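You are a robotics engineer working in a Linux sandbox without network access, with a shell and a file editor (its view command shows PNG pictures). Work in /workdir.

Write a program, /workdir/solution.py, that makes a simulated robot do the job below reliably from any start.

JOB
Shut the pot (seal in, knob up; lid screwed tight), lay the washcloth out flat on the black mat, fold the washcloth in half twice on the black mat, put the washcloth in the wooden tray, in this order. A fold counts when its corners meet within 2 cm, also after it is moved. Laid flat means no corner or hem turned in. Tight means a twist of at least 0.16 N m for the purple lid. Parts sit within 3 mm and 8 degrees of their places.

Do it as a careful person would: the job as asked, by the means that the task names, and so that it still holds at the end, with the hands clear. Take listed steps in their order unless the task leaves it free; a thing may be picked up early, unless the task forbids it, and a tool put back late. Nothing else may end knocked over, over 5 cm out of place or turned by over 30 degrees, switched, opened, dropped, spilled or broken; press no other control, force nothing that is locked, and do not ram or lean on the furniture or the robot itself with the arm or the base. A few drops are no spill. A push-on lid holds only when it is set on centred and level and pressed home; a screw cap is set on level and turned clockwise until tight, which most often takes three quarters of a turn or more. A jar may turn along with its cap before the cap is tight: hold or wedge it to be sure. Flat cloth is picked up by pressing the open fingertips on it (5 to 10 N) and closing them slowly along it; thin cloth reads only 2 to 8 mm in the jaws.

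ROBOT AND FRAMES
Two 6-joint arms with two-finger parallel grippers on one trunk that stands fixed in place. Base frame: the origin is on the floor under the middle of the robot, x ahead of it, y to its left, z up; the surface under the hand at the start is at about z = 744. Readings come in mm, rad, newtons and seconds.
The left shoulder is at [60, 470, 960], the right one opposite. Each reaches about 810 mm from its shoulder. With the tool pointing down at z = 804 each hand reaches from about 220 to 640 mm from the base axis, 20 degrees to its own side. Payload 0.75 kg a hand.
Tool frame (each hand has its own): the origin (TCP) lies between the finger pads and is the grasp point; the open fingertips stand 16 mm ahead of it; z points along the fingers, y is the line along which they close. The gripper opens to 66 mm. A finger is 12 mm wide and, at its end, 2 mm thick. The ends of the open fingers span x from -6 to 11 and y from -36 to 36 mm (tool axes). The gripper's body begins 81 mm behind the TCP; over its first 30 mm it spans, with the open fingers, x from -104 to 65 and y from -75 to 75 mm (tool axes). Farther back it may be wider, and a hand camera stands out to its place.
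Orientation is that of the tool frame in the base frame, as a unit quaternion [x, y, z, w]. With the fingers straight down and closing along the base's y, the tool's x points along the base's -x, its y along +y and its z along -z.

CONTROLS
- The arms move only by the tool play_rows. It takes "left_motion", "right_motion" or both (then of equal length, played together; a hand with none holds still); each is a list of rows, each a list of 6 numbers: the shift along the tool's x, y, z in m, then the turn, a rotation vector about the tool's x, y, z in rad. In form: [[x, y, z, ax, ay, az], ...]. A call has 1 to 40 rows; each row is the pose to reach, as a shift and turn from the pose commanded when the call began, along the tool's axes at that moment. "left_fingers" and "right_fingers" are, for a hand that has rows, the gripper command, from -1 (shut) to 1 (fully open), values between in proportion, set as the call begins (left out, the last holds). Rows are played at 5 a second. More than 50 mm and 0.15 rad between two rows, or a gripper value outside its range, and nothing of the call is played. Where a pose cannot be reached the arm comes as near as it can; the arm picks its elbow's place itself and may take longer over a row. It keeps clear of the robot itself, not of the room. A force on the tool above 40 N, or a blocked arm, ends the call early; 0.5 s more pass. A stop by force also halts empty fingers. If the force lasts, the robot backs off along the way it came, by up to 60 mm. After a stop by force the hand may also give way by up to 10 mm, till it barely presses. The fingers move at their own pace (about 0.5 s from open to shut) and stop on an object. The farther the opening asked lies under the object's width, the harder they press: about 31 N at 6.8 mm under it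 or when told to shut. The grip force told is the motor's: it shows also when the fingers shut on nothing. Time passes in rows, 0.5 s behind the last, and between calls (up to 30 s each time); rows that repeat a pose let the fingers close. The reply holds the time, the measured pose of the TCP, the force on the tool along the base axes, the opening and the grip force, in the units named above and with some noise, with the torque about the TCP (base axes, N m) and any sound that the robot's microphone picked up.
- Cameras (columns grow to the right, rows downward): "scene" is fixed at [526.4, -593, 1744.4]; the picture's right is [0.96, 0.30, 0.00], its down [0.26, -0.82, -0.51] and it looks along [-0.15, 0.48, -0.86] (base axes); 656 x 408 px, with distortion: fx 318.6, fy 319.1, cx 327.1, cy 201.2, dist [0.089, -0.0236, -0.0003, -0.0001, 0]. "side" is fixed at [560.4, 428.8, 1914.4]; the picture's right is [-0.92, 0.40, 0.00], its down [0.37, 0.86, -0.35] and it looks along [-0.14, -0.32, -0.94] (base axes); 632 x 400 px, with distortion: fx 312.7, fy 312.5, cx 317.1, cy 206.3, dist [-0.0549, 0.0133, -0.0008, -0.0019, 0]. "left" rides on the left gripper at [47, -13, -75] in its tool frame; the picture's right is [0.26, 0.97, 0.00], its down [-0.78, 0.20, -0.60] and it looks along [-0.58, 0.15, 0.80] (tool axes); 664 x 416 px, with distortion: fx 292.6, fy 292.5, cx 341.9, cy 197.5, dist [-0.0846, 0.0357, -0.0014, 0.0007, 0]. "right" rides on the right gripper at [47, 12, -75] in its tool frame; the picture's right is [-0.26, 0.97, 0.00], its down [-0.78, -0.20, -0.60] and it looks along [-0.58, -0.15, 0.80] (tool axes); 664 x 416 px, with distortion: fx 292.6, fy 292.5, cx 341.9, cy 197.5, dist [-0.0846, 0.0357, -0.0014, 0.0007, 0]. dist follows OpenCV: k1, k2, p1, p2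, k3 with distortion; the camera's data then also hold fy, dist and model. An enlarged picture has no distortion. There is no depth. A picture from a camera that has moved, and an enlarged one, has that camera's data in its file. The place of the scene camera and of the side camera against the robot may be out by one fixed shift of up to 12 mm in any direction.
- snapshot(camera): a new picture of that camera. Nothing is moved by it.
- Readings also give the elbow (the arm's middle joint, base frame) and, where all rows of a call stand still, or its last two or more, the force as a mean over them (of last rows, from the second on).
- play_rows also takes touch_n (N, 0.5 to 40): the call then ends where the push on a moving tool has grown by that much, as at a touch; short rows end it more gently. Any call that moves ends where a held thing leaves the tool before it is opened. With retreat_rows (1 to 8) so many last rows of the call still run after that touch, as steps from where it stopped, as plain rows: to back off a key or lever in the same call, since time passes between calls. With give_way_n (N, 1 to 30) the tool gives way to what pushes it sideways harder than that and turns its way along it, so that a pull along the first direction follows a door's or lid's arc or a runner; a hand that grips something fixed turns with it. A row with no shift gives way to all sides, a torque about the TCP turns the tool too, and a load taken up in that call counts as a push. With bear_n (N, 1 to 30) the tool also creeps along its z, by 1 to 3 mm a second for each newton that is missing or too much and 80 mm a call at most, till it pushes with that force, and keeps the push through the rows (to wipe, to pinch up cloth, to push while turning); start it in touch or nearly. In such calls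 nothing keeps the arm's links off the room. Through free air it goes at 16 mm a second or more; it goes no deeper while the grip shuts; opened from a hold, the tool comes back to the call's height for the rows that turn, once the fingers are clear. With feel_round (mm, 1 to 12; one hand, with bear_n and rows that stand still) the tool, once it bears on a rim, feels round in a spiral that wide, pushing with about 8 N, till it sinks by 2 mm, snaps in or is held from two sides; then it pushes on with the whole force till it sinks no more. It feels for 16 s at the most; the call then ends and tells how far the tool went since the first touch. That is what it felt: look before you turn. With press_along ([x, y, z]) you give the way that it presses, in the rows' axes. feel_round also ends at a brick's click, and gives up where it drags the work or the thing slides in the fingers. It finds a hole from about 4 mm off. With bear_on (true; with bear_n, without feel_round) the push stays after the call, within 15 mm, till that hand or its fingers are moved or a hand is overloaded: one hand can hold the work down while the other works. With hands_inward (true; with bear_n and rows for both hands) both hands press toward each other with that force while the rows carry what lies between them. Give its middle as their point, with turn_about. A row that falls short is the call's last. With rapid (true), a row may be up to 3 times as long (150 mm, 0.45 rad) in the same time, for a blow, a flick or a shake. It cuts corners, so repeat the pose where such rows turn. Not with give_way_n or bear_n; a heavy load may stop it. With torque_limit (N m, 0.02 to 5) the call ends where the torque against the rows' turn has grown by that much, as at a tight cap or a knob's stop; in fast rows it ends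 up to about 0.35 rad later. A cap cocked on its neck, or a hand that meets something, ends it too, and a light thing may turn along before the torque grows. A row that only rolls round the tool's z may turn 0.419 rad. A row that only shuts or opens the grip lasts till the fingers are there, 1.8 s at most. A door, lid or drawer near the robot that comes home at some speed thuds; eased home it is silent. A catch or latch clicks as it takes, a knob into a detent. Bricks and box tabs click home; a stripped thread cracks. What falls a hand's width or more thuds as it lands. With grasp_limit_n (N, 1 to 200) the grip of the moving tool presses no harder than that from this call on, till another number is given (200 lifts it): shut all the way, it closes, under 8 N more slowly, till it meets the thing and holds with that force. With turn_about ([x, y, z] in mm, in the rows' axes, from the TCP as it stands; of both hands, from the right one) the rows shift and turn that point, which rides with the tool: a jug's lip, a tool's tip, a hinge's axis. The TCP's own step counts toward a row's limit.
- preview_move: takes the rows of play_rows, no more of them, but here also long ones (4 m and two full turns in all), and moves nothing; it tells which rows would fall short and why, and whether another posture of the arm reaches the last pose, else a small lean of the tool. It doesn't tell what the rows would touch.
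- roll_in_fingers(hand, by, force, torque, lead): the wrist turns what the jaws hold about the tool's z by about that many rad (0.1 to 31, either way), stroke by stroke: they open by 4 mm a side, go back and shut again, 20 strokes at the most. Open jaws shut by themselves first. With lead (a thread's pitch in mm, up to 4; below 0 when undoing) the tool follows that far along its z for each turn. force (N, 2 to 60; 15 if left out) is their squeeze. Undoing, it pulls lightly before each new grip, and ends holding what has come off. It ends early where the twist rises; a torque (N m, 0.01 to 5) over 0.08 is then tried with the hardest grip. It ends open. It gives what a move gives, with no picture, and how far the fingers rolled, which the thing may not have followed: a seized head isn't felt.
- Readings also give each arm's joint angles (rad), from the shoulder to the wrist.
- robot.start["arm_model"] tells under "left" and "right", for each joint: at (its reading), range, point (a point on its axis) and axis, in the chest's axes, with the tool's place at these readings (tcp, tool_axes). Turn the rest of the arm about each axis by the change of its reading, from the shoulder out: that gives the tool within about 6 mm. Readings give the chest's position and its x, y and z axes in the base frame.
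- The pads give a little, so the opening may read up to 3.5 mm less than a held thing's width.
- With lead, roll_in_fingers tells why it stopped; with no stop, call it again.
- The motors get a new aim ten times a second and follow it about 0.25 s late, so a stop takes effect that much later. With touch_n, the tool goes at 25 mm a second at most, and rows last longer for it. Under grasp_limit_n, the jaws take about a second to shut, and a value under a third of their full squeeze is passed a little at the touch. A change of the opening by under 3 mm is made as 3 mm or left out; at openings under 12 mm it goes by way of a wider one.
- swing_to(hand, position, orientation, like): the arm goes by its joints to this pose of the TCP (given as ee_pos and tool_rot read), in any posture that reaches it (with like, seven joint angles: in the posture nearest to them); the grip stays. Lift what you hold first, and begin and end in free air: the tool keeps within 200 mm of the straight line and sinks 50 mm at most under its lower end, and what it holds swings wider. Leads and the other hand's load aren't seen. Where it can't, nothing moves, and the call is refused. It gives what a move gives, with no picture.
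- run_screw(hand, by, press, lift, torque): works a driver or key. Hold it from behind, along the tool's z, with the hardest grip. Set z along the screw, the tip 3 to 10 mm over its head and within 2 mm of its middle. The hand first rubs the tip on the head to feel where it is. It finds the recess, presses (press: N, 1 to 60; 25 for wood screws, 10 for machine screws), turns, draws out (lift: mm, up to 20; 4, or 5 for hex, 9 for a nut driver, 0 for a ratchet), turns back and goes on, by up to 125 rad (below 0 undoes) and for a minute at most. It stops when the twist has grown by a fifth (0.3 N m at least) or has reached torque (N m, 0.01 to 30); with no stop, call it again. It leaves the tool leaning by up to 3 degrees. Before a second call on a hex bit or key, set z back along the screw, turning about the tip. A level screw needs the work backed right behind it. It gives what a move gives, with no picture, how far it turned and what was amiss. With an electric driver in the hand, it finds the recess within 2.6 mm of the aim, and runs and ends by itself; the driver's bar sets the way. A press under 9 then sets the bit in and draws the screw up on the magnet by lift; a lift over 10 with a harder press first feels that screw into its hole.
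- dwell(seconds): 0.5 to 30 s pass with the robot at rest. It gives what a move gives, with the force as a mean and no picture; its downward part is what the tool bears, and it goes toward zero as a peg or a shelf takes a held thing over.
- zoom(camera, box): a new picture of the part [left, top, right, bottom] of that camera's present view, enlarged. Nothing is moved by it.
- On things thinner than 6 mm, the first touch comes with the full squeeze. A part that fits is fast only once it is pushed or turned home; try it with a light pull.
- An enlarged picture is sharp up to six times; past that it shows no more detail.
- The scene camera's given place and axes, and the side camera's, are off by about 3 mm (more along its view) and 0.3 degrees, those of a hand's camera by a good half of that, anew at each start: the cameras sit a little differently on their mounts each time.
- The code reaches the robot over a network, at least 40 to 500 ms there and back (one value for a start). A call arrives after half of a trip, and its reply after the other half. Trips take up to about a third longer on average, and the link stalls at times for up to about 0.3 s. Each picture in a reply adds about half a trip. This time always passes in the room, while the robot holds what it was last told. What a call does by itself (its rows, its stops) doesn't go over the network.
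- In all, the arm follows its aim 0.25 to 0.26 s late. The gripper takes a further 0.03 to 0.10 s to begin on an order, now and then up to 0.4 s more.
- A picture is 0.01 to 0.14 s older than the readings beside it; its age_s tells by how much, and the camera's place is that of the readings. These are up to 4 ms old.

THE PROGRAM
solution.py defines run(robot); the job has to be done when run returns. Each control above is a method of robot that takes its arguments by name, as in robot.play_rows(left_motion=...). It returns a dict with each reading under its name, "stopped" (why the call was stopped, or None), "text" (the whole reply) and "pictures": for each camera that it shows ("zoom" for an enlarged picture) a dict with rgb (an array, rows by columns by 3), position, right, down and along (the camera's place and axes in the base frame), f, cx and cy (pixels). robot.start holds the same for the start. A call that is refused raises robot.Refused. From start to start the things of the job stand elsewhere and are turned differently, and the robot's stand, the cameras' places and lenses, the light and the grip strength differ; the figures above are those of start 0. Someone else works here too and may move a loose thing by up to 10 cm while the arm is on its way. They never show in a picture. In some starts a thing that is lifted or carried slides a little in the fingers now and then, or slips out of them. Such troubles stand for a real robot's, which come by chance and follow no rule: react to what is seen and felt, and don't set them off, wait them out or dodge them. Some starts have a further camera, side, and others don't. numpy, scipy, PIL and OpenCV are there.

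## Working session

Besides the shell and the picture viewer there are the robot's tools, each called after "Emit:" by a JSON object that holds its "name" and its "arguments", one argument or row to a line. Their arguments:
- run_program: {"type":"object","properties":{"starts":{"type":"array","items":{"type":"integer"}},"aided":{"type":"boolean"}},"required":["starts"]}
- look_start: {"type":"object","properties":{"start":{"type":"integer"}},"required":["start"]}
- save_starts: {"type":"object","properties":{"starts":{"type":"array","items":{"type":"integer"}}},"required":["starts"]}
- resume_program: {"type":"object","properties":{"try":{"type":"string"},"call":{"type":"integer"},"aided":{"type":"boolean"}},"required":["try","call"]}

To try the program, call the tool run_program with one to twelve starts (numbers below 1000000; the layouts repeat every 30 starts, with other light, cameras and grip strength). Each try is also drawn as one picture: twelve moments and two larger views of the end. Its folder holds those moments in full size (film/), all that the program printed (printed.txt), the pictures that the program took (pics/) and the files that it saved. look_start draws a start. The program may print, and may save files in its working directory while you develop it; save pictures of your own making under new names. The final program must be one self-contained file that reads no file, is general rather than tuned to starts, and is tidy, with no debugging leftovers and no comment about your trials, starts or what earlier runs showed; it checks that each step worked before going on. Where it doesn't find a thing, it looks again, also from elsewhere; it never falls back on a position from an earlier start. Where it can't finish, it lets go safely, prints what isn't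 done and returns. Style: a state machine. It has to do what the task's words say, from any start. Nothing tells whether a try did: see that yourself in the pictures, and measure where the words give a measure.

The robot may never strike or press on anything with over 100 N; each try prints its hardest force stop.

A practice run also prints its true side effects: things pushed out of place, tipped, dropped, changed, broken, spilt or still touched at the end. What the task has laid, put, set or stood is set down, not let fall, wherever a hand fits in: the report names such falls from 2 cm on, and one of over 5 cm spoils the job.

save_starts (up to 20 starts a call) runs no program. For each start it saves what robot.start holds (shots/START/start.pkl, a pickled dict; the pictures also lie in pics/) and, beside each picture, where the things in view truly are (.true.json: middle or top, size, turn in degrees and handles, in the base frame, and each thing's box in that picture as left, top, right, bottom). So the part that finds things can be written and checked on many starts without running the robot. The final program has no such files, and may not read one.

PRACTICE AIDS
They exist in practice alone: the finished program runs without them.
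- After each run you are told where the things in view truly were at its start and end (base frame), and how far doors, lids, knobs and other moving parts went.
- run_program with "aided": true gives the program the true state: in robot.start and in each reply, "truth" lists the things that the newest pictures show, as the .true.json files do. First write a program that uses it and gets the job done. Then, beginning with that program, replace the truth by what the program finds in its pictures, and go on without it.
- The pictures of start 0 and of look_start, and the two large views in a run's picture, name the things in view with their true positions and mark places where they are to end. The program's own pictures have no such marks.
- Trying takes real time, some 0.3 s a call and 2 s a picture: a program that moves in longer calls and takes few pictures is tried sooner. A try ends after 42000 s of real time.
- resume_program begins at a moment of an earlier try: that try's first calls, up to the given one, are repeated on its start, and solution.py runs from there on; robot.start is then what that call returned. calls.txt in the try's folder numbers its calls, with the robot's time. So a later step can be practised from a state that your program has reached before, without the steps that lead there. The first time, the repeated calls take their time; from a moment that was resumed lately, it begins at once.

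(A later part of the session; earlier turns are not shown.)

```bash
cd /workdir; W=150 ./lg 039 040 | grep -v '^  '; cat src/10_geometry.py src/20_picture.py
```

```text
== 039
[82 198s] cloth [[468, -156, 751], [467, -149, 760], [477, 135, 752], [481, 138, 749]] open 0.51 top 760.0
[84 206s]   landed right off [-0.1  0.3  0.4] yaw -45.85 tilt 0.0 [-2.9 -2.2 11.4]
[85 208s]   shut right 5.3 off [0.5 0.4 0.6] [ 0.3  0.2 11.4]
[86 208s] cloth [[460, -146, 759], [462, -141, 761], [477, 135, 751], [481, 138, 749]] open 0.49 top 763.0
[88 215s]   landed left off [ 2.7 -3.3  2.6] yaw -51.58 tilt 33.23 [  3.8 -10.7  10.2]
[89 216s]   shut left 1.7 off [13.3  4.4  2.9] [ 2.5 -1.3 12.2]
[90 216s] cloth [[460, -146, 759], [462, -141, 761], [477, 135, 752], [481, 138, 749]] open 0.49 top 763.0
[91 222s]   carried left 1.5 [ 355.2 -187.4  101.5] off [ 1.3  2.3 -8.5] tilt 53.59
[91 222s]   carried right 0.6 [ 461.6 -197.7  106.8] off [-3.5 -1.1 -3.2] tilt 1.04
[92 222s] cloth [[457, -202, 864], [456, -202, 863], [498, 22, 751], [501, 25, 750]] open 0.42 top 871.0
[93 222s] tail [363.6   5.9] -85.54 135.51
[93 222s] Traceback (most recent call last):
<run_path>.Trouble: the left hand cannot carry the cloth there

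[93 222s] real seconds 142.93
== 040
[82 198s] cloth [[468, -156, 751], [467, -149, 760], [477, 135, 752], [481, 138, 749]] open 0.51 top 760.0
[84 205s]    touch open 22.8 in -6.8 side -4.8 z 3.8 F [6.6 4.8 9.9]
[85 208s]    swept open 23.7 in 27.5 side -0.9 z 1.4 F [5.9 1.5 0. ]
[86 209s]    shut open 2.4 in 36.0 side -2.3 z 5.6 F [-9.7 -1.8  7.6]
[87 209s] cloth [[456, -140, 766], [459, -134, 766], [477, 135, 751], [481, 138, 749]] open 0.5 top 772.0
[89 216s]   landed left off [ 0.6 -1.9  2.6] yaw -51.58 tilt 33.23 [0.  2.1 9.3]
[90 218s]   shut left 2.1 off [11.9  4.   3. ] [ 1.1  1.1 12.4]
[91 218s] cloth [[456, -140, 766], [460, -134, 766], [476, 134, 752], [481, 138, 750]] open 0.5 top 772.0
[92 222s]   carried left 2.0 [ 354.6 -186.7  101.6] off [ 2.3  0.5 -8.4] tilt 51.72
[92 222s]   carried right 2.2 [ 450.3 -176.9  108.1] off [-0.9  0.1 -1.9] tilt 0.04
[93 222s] cloth [[449, -179, 869], [453, -173, 867], [484, 60, 751], [487, 64, 750]] open 0.44 top 875.0
[94 222s] tail [348.2  34.6] -80.15 138.35
[94 222s] Traceback (most recent call last):
<run_path>.Trouble: the left hand cannot carry the cloth there

[94 222s] real seconds 68.49
"""Shut the pot, spread the washcloth on the mat, fold it twice and lay it in the tray.

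Lengths are in mm and angles in rad. Places are in the base frame as the scene camera
shows it; each arm is calibrated into that frame by looking at the mat.
"""
from itertools import chain

import cv2
import numpy as np
from scipy.optimize import least_squares
from scipy.spatial.transform import Rotation

LEFT, RIGHT = "left", "right"
UP = np.array([0.0, 0.0, 1.0])

MAT_Z = 744.0
TABLE_Z = 740.0
MAT_HALF = np.array([210.0, 215.0])

FINGER_TIP = 16.0
FULL_OPENING = 66.0


class Trouble(Exception):
    """A step did not work."""


def unit(v):
    v = np.asarray(v, float)
    return v / (np.linalg.norm(v, axis=-1, keepdims=True) + 1e-12)


def length(v):
    return float(np.linalg.norm(v))


def turn(rotation_vector):
    return cv2.Rodrigues(np.asarray(rotation_vector, float))[0]


def rotation_vector(matrix):
    return Rotation.from_matrix(matrix).as_rotvec()


def heading(angle):
    return np.array([np.cos(angle), np.sin(angle)])


def bearing(v):
    return float(np.arctan2(v[1], v[0]))


def across(v):
    return np.stack([-v[..., 1], v[..., 0]], axis=-1)


def wrap(angle, period=2 * np.pi):
    return (angle + period / 2) % period - period / 2


def at_height(xy, z):
    xy = np.asarray(xy, float)[..., :2]
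    return np.concatenate([xy, np.broadcast_to(z, xy.shape[:-1])[..., None]], axis=-1)


def tool_axes(yaw, tilt=0.0, towards=None):
    """Fingers down, the camera looking along yaw; the tips then swung out by tilt."""
    towards = yaw if towards is None else towards
    swing = turn(tilt * np.array([np.sin(towards), -np.cos(towards), 0.0]))
    return swing @ turn(yaw * UP) @ np.diag([-1.0, 1.0, -1.0])


class Pose:
    def __init__(self, p, R):
        self.p = np.array(p, float)
        self.R = np.array(R, float)

    def __matmul__(self, other):
        return Pose(self.p + self.R @ other.p, self.R @ other.R)

    def inverse(self):
        return Pose(-self.R.T @ self.p, self.R.T)

    def shifted(self, shift):
        return Pose(self.p + shift, self.R)

    def twisted(self, twist):
        """Turned about its own origin by twist[:3] and shifted by twist[3:], in base axes."""
        return Pose(self.p + twist[3:], turn(twist[:3]) @ self.R)

    def twist_to(self, other):
        return np.r_[rotation_vector(other.R @ self.R.T), other.p - self.p]

    @property
    def tip(self):
        return self.p + FINGER_TIP * self.R[:, 2]

    @staticmethod
    def with_tip(tip, R):
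        return Pose(np.asarray(tip, float) - FINGER_TIP * R[:, 2], R)


class Picture:
    """A camera picture. Its colours are (blue, green, light) log ratios to the table's."""

    def __init__(self, data, table_colour=None):
        self.rgb = np.asarray(data["rgb"])
        self.pose = Pose(data["position"], np.column_stack([data[k] for k in ("right", "down", "along")]))
        self.focal = np.array([data["f"], data.get("fy", data["f"])], float)
        self.centre = np.array([data["cx"], data["cy"]], float)
        self.distortion = np.array(data.get("dist", np.zeros(5)), float)
        self.size = np.array(self.rgb.shape[1::-1])
        smooth = cv2.GaussianBlur(self.rgb.astype(np.float32), (0, 0), 0.8) + 3
        red, green, blue = np.log(smooth).transpose(2, 0, 1)
        colour = np.dstack([blue - red, green - (red + blue) / 2, np.log(smooth.mean(axis=2))])
        if table_colour is None:
            lit = colour[colour[..., 2] > np.log(45)]
            table_colour = np.median(lit[lit[:, 0] > np.percentile(lit[:, 0], 98) - 0.15], axis=0)
        self.table_colour = table_colour
        self.colour = (colour - table_colour).astype(np.float32)
        self.hidden = np.zeros(self.rgb.shape[:2], np.float32)

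    def project(self, points, pose=None):
        """Pixels of base-frame points; far outside the picture for those out of view."""
        pose = pose or self.pose
        local = (np.asarray(points, float) - pose.p) @ pose.R
        depth = np.maximum(local[..., 2], 1e-3)
        x, y = np.clip(local[..., 0] / depth, -2, 2), np.clip(local[..., 1] / depth, -2, 2)
        k1, k2, p1, p2, k3 = self.distortion
        r2 = x * x + y * y
        gain = np.maximum(1 + r2 * (k1 + r2 * (k2 + r2 * k3)), 0.7)
        bent = np.stack([x * gain + 2 * p1 * x * y + p2 * (r2 + 2 * x * x),
                         y * gain + 2 * p2 * x * y + p1 * (r2 + 2 * y * y)], axis=-1)
        return self.centre + self.focal * bent

    def rays(self, pixels):
        pixels = np.asarray(pixels, float)
        bent = ((pixels - self.centre) / self.focal).reshape(-1, 1, 2)
        straight = cv2.undistortPoints(bent, np.eye(3), self.distortion).reshape(pixels.shape)
        return unit(at_height(straight, 1.0) @ self.pose.R.T)

    def on_plane(self, pixels, z):
        rays = self.rays(pixels)
        return self.pose.p + rays * ((z - self.pose.p[2]) / np.minimum(rays[..., 2:], -1e-3))

    def holds(self, pixels, margin=0):
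        return ((pixels >= margin) & (pixels <= self.size - 1 - margin)).all(axis=-1)

    def sample(self, pixels, image=None):
        """Colours at a two-dimensional array of pixels; NaN outside the picture."""
        image = self.colour if image is None else image
        pixels = np.asarray(pixels, np.float32)
        return cv2.remap(image, pixels[..., 0], pixels[..., 1], cv2.INTER_LINEAR, borderValue=(np.nan,) * 4)


class Plan:
    """A level grid on which pictures are laid out as seen from above."""

    def __init__(self, centre, half, step):
        half = np.broadcast_to(half, 2)
        self.corner = np.asarray(centre, float)[:2] + half
        self.step = float(step)
        self.shape = tuple(np.round(2 * half / step).astype(int) + 1)
        rows, columns = np.indices(self.shape)
        self.xy = self.place(np.dstack([columns, rows]))

    def place(self, cells):
        return self.corner - self.step * np.asarray(cells, float)[..., ::-1]

    def cell(self, xy):
        return ((self.corner - np.asarray(xy, float)[..., :2]) / self.step)[..., ::-1]

    def draw(self, picture, z, image=None):
        return picture.sample(picture.project(at_height(self.xy, z)), image)


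def disc(radius):
    size = 2 * int(round(radius)) + 1
    return cv2.getStructuringElement(cv2.MORPH_ELLIPSE, (size, size))


def is_table(colour):
    return (colour[..., 0] > -0.15) & (colour[..., 1] > -0.15) & (colour[..., 2] > -0.9)


def is_mat(colour):
    return (np.abs(colour[..., 0] + 0.34) < 0.15) & (np.abs(colour[..., 2] + 0.45) < 0.5)


class Mat:
    def __init__(self, centre, yaw=0.0):
        self.centre = np.asarray(centre, float)
        self.yaw = float(yaw)
        self.axes = np.array([heading(yaw), across(heading(yaw))])

    def place(self, local):
        return self.centre + np.asarray(local, float) @ self.axes

    def local(self, xy):
        return (np.asarray(xy, float)[..., :2] - self.centre) @ self.axes.T

    def outline(self, per_side=40):
        """Points along the edge and the outward direction at each."""
        along = np.linspace(-0.96, 0.96, per_side)[:, None]
        normals = np.array([[1.0, 0], [-1, 0], [0, 1], [0, -1]])
        points = np.concatenate([(n + along * across(n)) * MAT_HALF for n in normals])
        return self.place(points), np.repeat(normals, per_side, axis=0) @ self.axes

    def match_edge(self, picture, reach):
        """Outline points that show as a step from mat to table within reach pixels."""
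        points, outward = self.outline()
        facing = ((picture.pose.p[:2] - points) * outward).sum(axis=1) > 0
        points = at_height(points, np.where(facing, TABLE_Z, MAT_Z))
        pixels = picture.project(points)
        normals = across(unit(picture.project(points + at_height(across(outward), 0.0)) - pixels))
        normals *= np.sign(((picture.project(points + at_height(outward, 0.0)) - pixels) * normals).sum(axis=1))[:, None]
        offsets = np.arange(-reach - 4, reach + 4.1, 0.5)
        colour = picture.sample(pixels[:, None] + normals[:, None] * offsets[:, None])
        mat, table, blue = is_mat(colour), is_table(colour), colour[..., 0]
        middle = (blue[:, :-16] + blue[:, 16:]) / 2
        before, after = blue[:, 8:-8] - middle, blue[:, 9:-7] - middle
        step = mat[:, :-16] & mat[:, 2:-14] & table[:, 14:-2] & table[:, 16:] & (before <= 0) & (after > 0)
        step &= blue[:, 16:] - blue[:, :-16] > 0.2
        nearest = np.argmin(np.where(step, np.abs(offsets[8:-8]), np.inf), axis=1)
        rows = np.flatnonzero(step.any(axis=1) & picture.holds(pixels, -reach))
        k = nearest[rows]
        offset = offsets[k + 8] + 0.5 * before[rows, k] / (before[rows, k] - after[rows, k])
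        return EdgeMatch(picture, points[rows], pixels[rows] + normals[rows] * offset[:, None], normals[rows])


class EdgeMatch:
    def __init__(self, picture, points, pixels, normals):
        self.picture, self.points, self.pixels, self.normals = picture, points, pixels, normals

    def misses(self, pose):
        return ((self.picture.project(self.points, pose) - self.pixels) * self.normals).sum(axis=1)


def robust_fit(misses, spread, start=None, scale=1.0, rounds=6):
    """Parameters, a priori 0 +- spread, that bring misses(parameters) to 0 but for outliers."""
    spread = np.asarray(spread, float)
    x = np.zeros(len(spread)) if start is None else start / spread
    for _ in range(rounds):
        r = misses(x * spread)
        jacobian = np.column_stack([(misses((x + d) * spread) - r) / 1e-3 for d in 1e-3 * np.eye(len(x))])
        step = np.zeros(len(x))
        for width in (8 * scale, 3 * scale, scale, scale):
            weighted = jacobian.T / (scale ** 2 * (1 + ((r + jacobian @ step) / width) ** 2))
            step = -np.linalg.solve(weighted @ jacobian + np.eye(len(x)), weighted @ r + x)
        x += step
        if np.abs(step).max() < 0.01:
            break
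    return x * spread


def find_mat(picture):
    """The mat is the rectangle without table colour that has table colour all round."""
    plan = Plan([550, 0], [600, 700], 5)
    table = is_table(plan.draw(picture, MAT_Z)).astype(np.float32)

    def total(margin):
        size = (np.round((MAT_HALF + margin) / plan.step).astype(int) * 2 + 1)[::-1]
        return cv2.boxFilter(table, -1, tuple(size), normalize=False, borderType=cv2.BORDER_CONSTANT)

    score = total(20) - 2 * total(0) - 0.3 * total(-20)
    score /= 8 * MAT_HALF.mean() * 20 / plan.step ** 2
    best = np.unravel_index(np.argmax(score), score.shape)
    if score[best] < 0.3:
        return None
    mat = Mat(plan.xy[best])
    for reach in (8, 4):
        match = mat.match_edge(picture, reach)
        if len(match.points) < 50:
            return None
        origin = at_height(mat.centre, 0.0)

        def misses(x):
            motion = Pose(origin + [x[0], x[1], 0], turn(x[2] * UP)) @ Pose(-origin, np.eye(3))
            return match.misses(motion.inverse() @ picture.pose)

        x = robust_fit(misses, [20, 20, 0.05])
        mat = Mat(mat.centre + x[:2], mat.yaw + x[2])
    return mat


def table_ends(pictures, mat):
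    """How far the table goes ahead and to the left; walls may stand there."""
    plan = Plan(mat.centre, [500, 900], 4)
    points = []
    for picture in pictures:
        table = cv2.morphologyEx(is_table(plan.draw(picture, TABLE_Z)).astype(np.uint8), cv2.MORPH_OPEN, disc(2))
        labels, statistics = cv2.connectedComponentsWithStats(table)[1:3]
        points.append(plan.xy[(labels > 0) & (statistics[labels, cv2.CC_STAT_AREA] * plan.step ** 2 > 15000)])
    return np.percentile(np.concatenate(points), 99.8, axis=0)
```

```bash
cd /workdir; cat src/30_arm.py src/40_survey.py src/dev.py
```

```text
class Arm:
    """One arm: its geometry, its calibration and the play that friction gives its joints."""

    PLAY = np.array([1.2, 10.5, 6.5, 0.8, 3.2, 2.4]) / 1000
    STIFFNESS = np.array([72, 265, 227, 47, 78, 12]) * 1000.0
    # Joint offsets, sag, shoulder shift, link lengths, and the camera mount's turn and shift.
    SPREAD = np.r_[0.02, 0.015, 0.015, 0.06, 0.06, 0.08, [0.008] * 3, 10, 10, 5, 2.5, 2.5, [0.005] * 3, [1.5] * 3]
    STRETCH = 575.0
    BODY = np.array([[x, y, z] for x, y in ((-104, -35), (-104, 35), (65, -40), (65, 40), (0, -75), (0, 75))
                     for z in (-81, -140)], float)

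    def __init__(self, name, start):
        model = start["arm_model"][name]
        points = np.array(model["point"], float)
        self.name = name
        self.side = 1.0 if name == LEFT else -1.0
        self.shoulder = np.array(start["chest position"]) + points[1]
        self.upper, self.fore = length(points[3] - points[1]), length(points[5] - points[3])
        self.hand = length(model["tcp"] - points[5])
        self.calibration = np.zeros(len(self.SPREAD))
        self.lag = np.zeros(6)
        self.strain = np.zeros(6)
        self.fingers = None
        self.walls = np.full(2, np.inf)
        self.read(start)
        self.mount = self.reading.inverse() @ Picture(start["pictures"][name]).pose

    def read(self, reply):
        rotation = Rotation.from_quat(reply[self.name + "_tool_rot"]).as_matrix()
        self.reading = Pose(reply[self.name + "_ee_pos"], rotation)
        self.opening = reply[self.name + "_opening"]
        self.force = np.array(reply.get(self.name + "_mean force", reply[self.name + "_force"]))
        self.moment = np.array(reply[self.name + "_moment"])

    @property
    def pose(self):
        return self.true_pose(self.reading)

    def wrist(self, pose):
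        return pose.p - self.hand * pose.R[:, 2]

    def joints(self, pose):
        """The six joint axes, and a point on each, with the tool at this pose."""
        wrist = self.wrist(pose)
        span = wrist - self.shoulder
        pitch = unit([-span[1], span[0], 0.0])
        distance = min(length(span), self.upper + self.fore - 1)
        bend = np.arccos((self.upper ** 2 + distance ** 2 - self.fore ** 2) / (2 * self.upper * distance))
        elbow = self.shoulder + self.upper * turn(-bend * pitch) @ unit(span)
        forearm = unit(wrist - elbow)
        axes = np.array([UP, pitch, pitch, forearm, unit(np.cross(forearm, pose.R[:, 2])), pose.R[:, 2]])
        return axes, np.array([self.shoulder, self.shoulder, elbow, wrist, wrist, wrist])

    def jacobian(self, pose):
        axes, points = self.joints(pose)
        return np.hstack([axes, np.cross(axes, pose.p - points)]).T

    def true_pose(self, reading, calibration=None, joints=None):
        x = self.calibration if calibration is None else calibration
        axes, points = joints or self.joints(reading)
        load = (points[3] + reading.p) / 2
        levers = (np.cross(load - points, -UP) * axes).sum(axis=1) / 400
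        angles = x[:6] + np.array([0, x[6], x[7], x[8], x[8], 0]) * levers
        p, R = reading.p, reading.R
        for axis, point, angle in zip(axes[::-1], points[::-1], angles[::-1]):
            joint = turn(axis * angle)
            p, R = point + joint @ (p - point), joint @ R
        return Pose(p + x[9:12] + x[12] * unit(points[2] - points[1]) + x[13] * axes[3], R)

    def reading_for(self, pose):
        reading = pose
        for _ in range(3):
            reading = reading @ self.true_pose(reading).inverse() @ pose
        return reading

    def true_mount(self, calibration=None):
        x = self.calibration if calibration is None else calibration
        return self.mount.twisted(x[14:20])

    def place_picture(self, picture):
        """Gives a picture from this hand its calibrated pose."""
        if not hasattr(picture, "reading"):
            picture.reading = picture.pose @ self.mount.inverse()
        picture.tool = self.true_pose(picture.reading)
        picture.pose = picture.tool @ self.true_mount()

    def calibrate(self, pictures, mat, reaches):
        """Fits the calibration to the mat's edges; returns how many edge points agree."""
        joints = [self.joints(picture.reading) for picture in pictures]
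        for reach in reaches:
            matches = [mat.match_edge(picture, reach) for picture in pictures]

            def misses(x):
                mount = self.true_mount(x)
                return np.concatenate([match.misses(self.true_pose(match.picture.reading, x, j) @ mount)
                                       for match, j in zip(matches, joints)])

            self.calibration = robust_fit(misses, self.SPREAD, self.calibration, max(1.5, reach / 8), rounds=3)
            for picture in pictures:
                self.place_picture(picture)
        errors = np.abs(misses(self.calibration))
        log("calibrate", self.name, len(errors), (errors < 1.5).sum(), np.median(errors).round(2), np.degrees(self.calibration[:9]), self.calibration[9:14], np.degrees(self.calibration[14:17]), self.calibration[17:])  # DEV
        return int((errors < 1.5).sum())

    def reaches(self, pose, stretch=None):
        axes, points = self.joints(pose)
        span = points[3] - self.shoulder
        roll = np.arccos(np.clip(axes[4] @ pose.R[:, 1], -1, 1))
        bend = np.arccos(axes[3] @ axes[5])
        body = pose.p + self.BODY @ pose.R.T
        return (length(span) < (stretch or self.STRETCH) and length(span[:2]) > 120
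                and points[2, 2] - self.shoulder[2] > 0.18 * self.upper
                and 0.3 < bend < 2.05 and roll < 2.8 and axes[4] @ axes[1] > 0.3
                and (body[:, :2] < self.walls - 8).all() and body[:, 2].min() > MAT_Z + 15)

    def balls(self):
        """Centres and radii of balls that fill the arm as it stands."""
        pose = self.pose
        points = self.joints(pose)[1]
        chain = [(points[1], 70), (points[2], 65), (points[3], 60), (pose.p - 120 * pose.R[:, 2], 105),
                 (pose.p - 45 * pose.R[:, 2], 55), (pose.tip, 8 + self.opening / 2)]
        return [(a + (b - a) * t, r + (s - r) * t)
                for (a, r), (b, s) in zip(chain, chain[1:]) for t in np.linspace(0, 1, 8)]

    def azimuth(self, point):
        return bearing(np.asarray(point)[:2] - self.shoulder[:2])

    def pushing(self, pose, force):
        """The pose to aim at for the soft joints to push with this force at the fingertips of pose."""
        jacobian = self.jacobian(pose)
        torques = jacobian.T @ np.r_[np.cross(pose.tip - pose.p, force), force]
        return pose.twisted(jacobian @ (torques / self.STIFFNESS))

    @property
    def aim(self):
        """Where the hand would be if it touched nothing."""
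        return self.true_pose(self.reading.twisted(self.strain))

    @property
    def command(self):
        """What the motors were last told, as a reading."""
        free = self.reading.twisted(self.strain)
        return free.twisted(self.jacobian(free) @ self.lag)

    def rows(self, poses):
        """Rows that lead through these poses, with each joint's play taken up, and the play that is left."""
        previous, command = self.reading.twisted(self.strain), self.command
        lag, rows = self.lag, [np.zeros(6)]
        for pose in poses:
            reading = self.reading_for(pose)
            jacobian = self.jacobian(reading)
            change = np.linalg.lstsq(jacobian, previous.twist_to(reading), rcond=None)[0]
            lag = np.clip(lag + change * self.PLAY / 0.0006, -self.PLAY, self.PLAY)
            row = command.inverse() @ reading.twisted(jacobian @ lag)
            spin = rotation_vector(row.R)
            spin += 2 * np.pi * unit(spin) * np.round((rows[-1][3:] - spin) @ unit(spin) / (2 * np.pi))
            step = np.r_[row.p / 1000, spin] - rows[-1]
            rows.append(rows[-1] + step / max(1, length(step[:3]) / 0.049, length(step[3:]) / 0.147))
            previous = reading
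        return np.round(rows[1:], 5).tolist(), lag


class Rig:
    """The robot: calibrated moves and pictures."""

    def __init__(self, robot):
        self.robot = robot
        self.left, self.right = Arm(LEFT, robot.start), Arm(RIGHT, robot.start)
        self.arms = (self.left, self.right)
        self.first = {name: Picture(data) for name, data in robot.start["pictures"].items()}
        self.fixed = {name: picture.pose for name, picture in self.first.items() if name not in (LEFT, RIGHT)}
        self.reply = robot.start

    def other(self, arm):
        return self.right if arm is self.left else self.left

    def call(self, control, **arguments):
        try:
            self.reply = getattr(self.robot, control)(**arguments)
        except self.robot.Refused as refusal:
            raise Trouble(f"{control} was refused: {refusal}") from refusal
        note_reply(control, arguments, self.reply)  # DEV
        if LEFT + "_ee_pos" in self.reply:
            for arm in self.arms:
                arm.read(self.reply)
        return self.reply

    def play(self, paths, openings=None, touching=False, **options):
        """Plays a pose a row for each arm in paths; returns why it stopped early, if it did."""
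        count = max(len(path) for path in paths.values())
        for first in range(0, count, 40):
            arguments, lags, ends = dict(options), {}, {}
            for arm, path in paths.items():
                poses = (path + path[-1:] * (count - len(path)))[first:first + 40]
                arguments[arm.name + "_motion"], lags[arm] = arm.rows(poses)
                ends[arm] = arm.reading_for(poses[-1])
                if openings and arm in openings:
                    arguments[arm.name + "_fingers"] = float(np.clip(2 * openings[arm] / FULL_OPENING - 1, -1, 1))
            reply = self.call("play_rows", **arguments)
            stopped = reply["stopped"] or next((key for key in reply if "out of reach" in key), None)
            for arm in paths:
                note_lag(arm, lags[arm], ends[arm], paths[arm], touching or stopped)  # DEV
                if not stopped:
                    arm.lag, arm.strain = lags[arm], touching * arm.reading.twist_to(ends[arm])
                elif "row's line" in stopped:
                    arm.lag = lags[arm]
                else:
                    arm.lag, arm.strain = np.zeros(6), np.zeros(6)
            if stopped:
                return stopped
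        return None

    def move(self, goals, speed=170.0, rest=0, **options):
        """Leads each arm in straight legs through its goal or list of goals, all in step."""
        legs = {arm: [arm.aim] + (goal if isinstance(goal, list) else [goal]) for arm, goal in goals.items()}
        count = max(len(stops) for stops in legs.values())
        paths = {arm: [] for arm in goals}
        for k in range(1, count):
            starts = {arm: stops[min(k - 1, len(stops) - 1)] for arm, stops in legs.items()}
            twists = {arm: starts[arm].twist_to(stops[min(k, len(stops) - 1)]) for arm, stops in legs.items()}
            rows = max(max(length(t[3:]) / (speed / 5), length(t[:3]) / 0.12) for t in twists.values())
            rows = max(1, int(np.ceil(rows)))
            for arm in goals:
                paths[arm] += [starts[arm].twisted(twists[arm] * i / rows) for i in range(1, rows + 1)]
        return self.play({arm: path + path[-1:] * rest for arm, path in paths.items()}, **options)

    def settle(self, arm, pose, tolerance=1.2, **options):
        """Moves the hand to pose and corrects what it falls short by."""
        for _ in range(3):
            stopped = self.move({arm: pose}, rest=2, **options)
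            log("   settle", arm.pose.twist_to(pose)[3:], np.degrees(arm.pose.twist_to(pose)[:3]))  # DEV
            if stopped or length(arm.pose.p - pose.p) < tolerance:
                break
        return stopped

    def press(self, arm, pose, force):
        """Presses down on what the hand meets at pose, till about that force is read."""
        asked = 0.6 * force
        for _ in range(4):
            stopped = self.move({arm: arm.pushing(pose, -asked * UP)}, speed=40, rest=2, touching=True)
            log("   press", asked, arm.force, pose.twist_to(arm.pose)[3:])  # DEV
            if stopped or force - arm.force[2] < 2.5:
                break
            asked += 0.75 * (force - arm.force[2])
        return stopped

    def ease(self, arms):
        """Takes the push off without moving the hands."""
        motions = {}
        for arm in arms:
            row = arm.command.inverse() @ arm.reading
            whole = np.r_[row.p / 1000, rotation_vector(row.R)]
            motions[arm.name + "_motion"] = [(whole * share).tolist() for share in (0.25, 0.5, 0.75, 1.0)]
            arm.lag, arm.strain = np.zeros(6), np.zeros(6)
        self.call("play_rows", **motions)

    def shut(self, arms, force=200, rows=3):
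        """Shuts the fingers where they stand."""
        aims = {arm: arm.reading.twisted(arm.strain) for arm in arms}
        self.still(arms, rows, {arm: 0 for arm in arms}, grasp_limit_n=force)
        for arm in arms:
            arm.strain = arm.reading.twist_to(aims[arm])

    def still(self, arms, rows=1, openings=None, **options):
        """Rows that stand still, to work the fingers or to bear on something."""
        for arm in arms:
            options[arm.name + "_motion"] = [[0.0] * 6] * rows
            if openings and arm in openings:
                options[arm.name + "_fingers"] = float(np.clip(2 * openings[arm] / FULL_OPENING - 1, -1, 1))
        return self.call("play_rows", **options)["stopped"]

    def look(self, camera, box=None):
        """A picture, enlarged if a box is given, with its calibrated pose."""
        if box is None:
            data = self.call("snapshot", camera=camera)["pictures"][camera]
        else:
            data = self.call("zoom", camera=camera, box=[int(round(v)) for v in box])["pictures"]["zoom"]
        picture = Picture(data, self.first[camera].table_colour)
        if camera in self.fixed:
            picture.pose = self.fixed[camera]
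        else:
            getattr(self, camera).place_picture(picture)
        self.mark_hidden(camera, picture)
        note_picture(camera, picture)  # DEV
        return picture

    def mark_hidden(self, camera, picture):
        """Marks the pixels in which the robot itself shows."""
        picture.hidden = np.zeros(picture.rgb.shape[:2], np.float32)
        for arm in self.arms:
            if arm.name != camera:
                for centre, radius in arm.balls():
                    depth = (centre - picture.pose.p) @ picture.pose.R[:, 2]
                    if depth > radius:
                        pixel = picture.project(centre).astype(int).tolist()
                        cv2.circle(picture.hidden, pixel, int(picture.focal[0] * radius / depth), 1.0, -1)
            elif arm.fingers is not None:
                pixels = np.indices(picture.size).T
                whole = self.first[camera].project(picture.pose.p + picture.rays(pixels), picture.pose)
                picture.hidden = np.fmax(picture.hidden, picture.sample(whole, arm.fingers))

    def look_at(self, camera, points):
        """The part of a camera's view that holds these points, enlarged."""
        first = self.first[camera]
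        if camera in self.fixed:
            pose = self.fixed[camera]
        else:
            pose = getattr(self, camera).pose @ getattr(self, camera).true_mount()
        pixels = np.clip(first.project(points, pose), 0, first.size)
        low, high = pixels.min(axis=0), pixels.max(axis=0)
        if (high - low).min() < 12:
            return self.look(camera)
        return self.look(camera, np.r_[low, high])


def within_reach(arm, pose):
    """The pose, drawn in towards the shoulder as far as it needs to be."""
    for _ in range(40):
        if length(arm.wrist(pose) - arm.shoulder) < arm.STRETCH - 15:
            break
        pose = pose.shifted(-10 * at_height(heading(arm.azimuth(pose.p)), 0.0))
    return pose


def lifted(arm, z):
    """The hand's pose, raised to z if it is lower."""
    here = arm.pose
    return within_reach(arm, Pose(at_height(here.p, max(here.p[2], z)), here.R))


def rest_pose(arm):
    return Pose(arm.shoulder + [230, -arm.side * 30, 60], tool_axes(-arm.side * 0.15))


def park(rig, arms=None):
    """Up first, then back beside the shoulder, where no view of the table is blocked."""
    rig.move({arm: [lifted(arm, 880), rest_pose(arm)] for arm in arms or rig.arms}, speed=200)


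# Places from the mat's middle (y to the arm's own side), height, yaw and tilt in degrees.
SURVEY_VIEWS = ((-200, 330, 990, -50, -15), (-200, 150, 1010, -25, -10), (-230, 150, 900, 10, 15),
                (-60, 160, 890, -50, 30), (20, 230, 960, -115, 20), (-120, 260, 930, -80, 0))


def finger_mask(pictures):
    """Pixels that are dark in all of a hand's pictures."""
    light = np.sort([picture.colour[..., 2] for picture in pictures], axis=0)[-2]
    return cv2.dilate((light < -0.85).astype(np.uint8), disc(5)).astype(np.float32)


def calibrate_arms(rig, mat):
    pictures = {arm: [] for arm in rig.arms}
    for x, y, z, yaw, tilt in SURVEY_VIEWS:
        goals = {}
        for arm in rig.arms:
            place = at_height(mat.place([x, arm.side * y]), z)
            axes = tool_axes(arm.side * np.radians(yaw), np.radians(tilt), arm.azimuth(place))
            goals[arm] = within_reach(arm, Pose(place, axes))
        rig.move(goals, speed=200, rest=2)
        for arm in rig.arms:
            pictures[arm].append(rig.look(arm.name))
    for arm in rig.arms:
        arm.fingers = finger_mask(pictures[arm])
    return all([arm.calibrate(pictures[arm], mat, (60, 40, 20, 10, 5)) > 150 for arm in rig.arms])


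import pickle, time, io, traceback  # DEV
np.set_printoptions(precision=1, suppress=True, linewidth=220)  # DEV
_DEV = dict(calls=0, t=0.0, truth={}, f=None, quiet=False, t0=time.time())  # DEV
TRUTH = _DEV['truth']  # DEV
def log(*a):  # DEV
    if _DEV['quiet']: print(*a); return  # DEV
    if _DEV['f'] is None: _DEV['f'] = open('log.txt', 'w')  # DEV
    a = [round(float(x), 2) if isinstance(x, (float, np.floating)) else x for x in a]  # DEV
    print('[%d %.0fs]' % (_DEV['calls'], _DEV['t']), *a, file=_DEV['f'], flush=True)  # DEV
def note_reply(control, args, r):  # DEV
    _DEV['reply'] = r; _DEV['calls'] += 1; _DEV['t'] = r.get('time', _DEV['t'])  # DEV
    for t in r.get('truth') or []: TRUTH[t['name']] = t  # DEV
    if r.get('stopped'): log('   stopped:', r['stopped'])  # DEV
    extra = {k: v for k, v in r.items() if not (k in ('stopped', 'text', 'time', 'truth', 'pictures', 'taken', 'arm_model', 'stops so far') or k.startswith(('left_', 'right_', 'chest')) or 'joints allow' in k or 'of its own' in k)}  # DEV
    if extra: log('   told:', extra)  # DEV
def note_picture(camera, p):  # DEV
    d = {k: v for k, v in vars(p).items() if k not in ('rgb', 'colour', 'hidden')}  # DEV
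    d = {k: (v.p, v.R) if isinstance(v, Pose) else v for k, v in d.items()}  # DEV
    p.number = _DEV['calls']  # DEV
    _DEV.setdefault('pics', {})[_DEV['calls']] = dict(d, camera=camera, truth=dict(TRUTH), rgb=cv2.imencode('.png', p.rgb)[1] if _DEV.get('keep') else None, hidden=cv2.imencode('.png', (p.hidden > .5).astype(np.uint8))[1] if _DEV.get('keep') else None)  # DEV
def keep(name, value):  # DEV
    pickle.dump(value, open(name + '.pkl', 'wb'))  # DEV
def dump(name, rgb):  # DEV
    if not _DEV['quiet']: cv2.imwrite('d%03d_%s.jpg' % (_DEV['calls'], name), np.nan_to_num(rgb).astype(np.uint8)[..., ::-1])  # DEV
def finish_dev():  # DEV
    keep('pics', _DEV.get('pics', {})); keep('lags', _DEV.get('lags', [])); log('real seconds', time.time() - _DEV['t0'])  # DEV
def checkpoint(name, thing):  # DEV
    import copyreg  # DEV
    class P(pickle.Pickler):  # DEV
        def persistent_id(self, o):  # DEV
            if o is _DEV.get('robot'): return 'robot'  # DEV
            if isinstance(o, type) and globals().get(o.__name__) is o and o.__module__ == Pose.__module__: return o.__name__  # DEV
    P(open('ck_%s.pkl' % name, 'wb')).dump((thing, _DEV['calls'], dict(TRUTH))); log('checkpoint', name)  # DEV
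def restore(path):  # DEV
    class U(pickle.Unpickler):  # DEV
        def persistent_load(self, i): return _DEV.get('robot') if i == 'robot' else globals()[i]  # DEV
    thing, _DEV['calls'], t = U(open(path, 'rb')).load(); TRUTH.update(t)  # DEV
    return thing  # DEV
def dump_view(v, pictures, seen, z):  # DEV
    plan = v.plan; ims = [np.nan_to_num(plan.draw(p, z, p.rgb.astype(np.float32))) * (0.4 + 0.6 * s[..., None]) for p, s in zip(pictures, seen)]  # DEV
    ims = [np.ascontiguousarray(i.astype(np.uint8)) for i in ims]  # DEV
    if v.found:  # DEV
        for im in ims:  # DEV
            cv2.polylines(im, [plan.cell(v.outline).round().astype(np.int32)], True, (255, 0, 0), 1)  # DEV
            for c in v.corners:  # DEV
                q = plan.cell(c.place).astype(int).tolist(); cv2.circle(im, q, 4, (0, 255, 0) if c.score > .5 else (255, 0, 255), 1)  # DEV
                cv2.putText(im, '%.1f' % c.score, (q[0] + 5, q[1]), 0, .35, (255, 255, 255))  # DEV
        x = plan.cell(v.outline); a = np.maximum(x.min(0).astype(int) - 30, 0); b = x.max(0).astype(int) + 30  # DEV
        ims = [i[a[1]:b[1], a[0]:b[0]] for i in ims]  # DEV
        log('view area %.2f' % (v.area / 90000), [(c.place.round().astype(int).tolist(), int(np.degrees(c.angle)), round(float(c.score), 1), c.hems) for c in v.corners])  # DEV
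    v.image = np.hstack(ims); dump('view', v.image)  # DEV
def dump_round(part, picture, foot):  # DEV
    im = picture.rgb.copy()  # DEV
    for r, h in part.circles:  # DEV
        for q in picture.project(foot + r * part.RING + h * UP)[::2]: cv2.circle(im, tuple(q.round().astype(int).tolist()), 1, (0, 255, 0), -1)  # DEV
    _DEV['round'] = im; dump(part.name.replace(' ', '_'), im)  # DEV
def note_lag(arm, lag, end, path, bad):  # DEV
    e = np.linalg.lstsq(arm.jacobian(arm.reading), arm.reading.twist_to(end), rcond=None)[0]  # DEV
    _DEV.setdefault('lags', []).append(dict(n=_DEV['calls'], arm=arm.name, old=arm.lag, new=lag, e=e, rows=len(path), rest=sum(p is path[-1] for p in path) - 1, bad=bool(bad) or bool(arm.strain.any()), p=arm.reading.p, q=_DEV['reply'].get(arm.name + '_joint angles')))  # DEV
```

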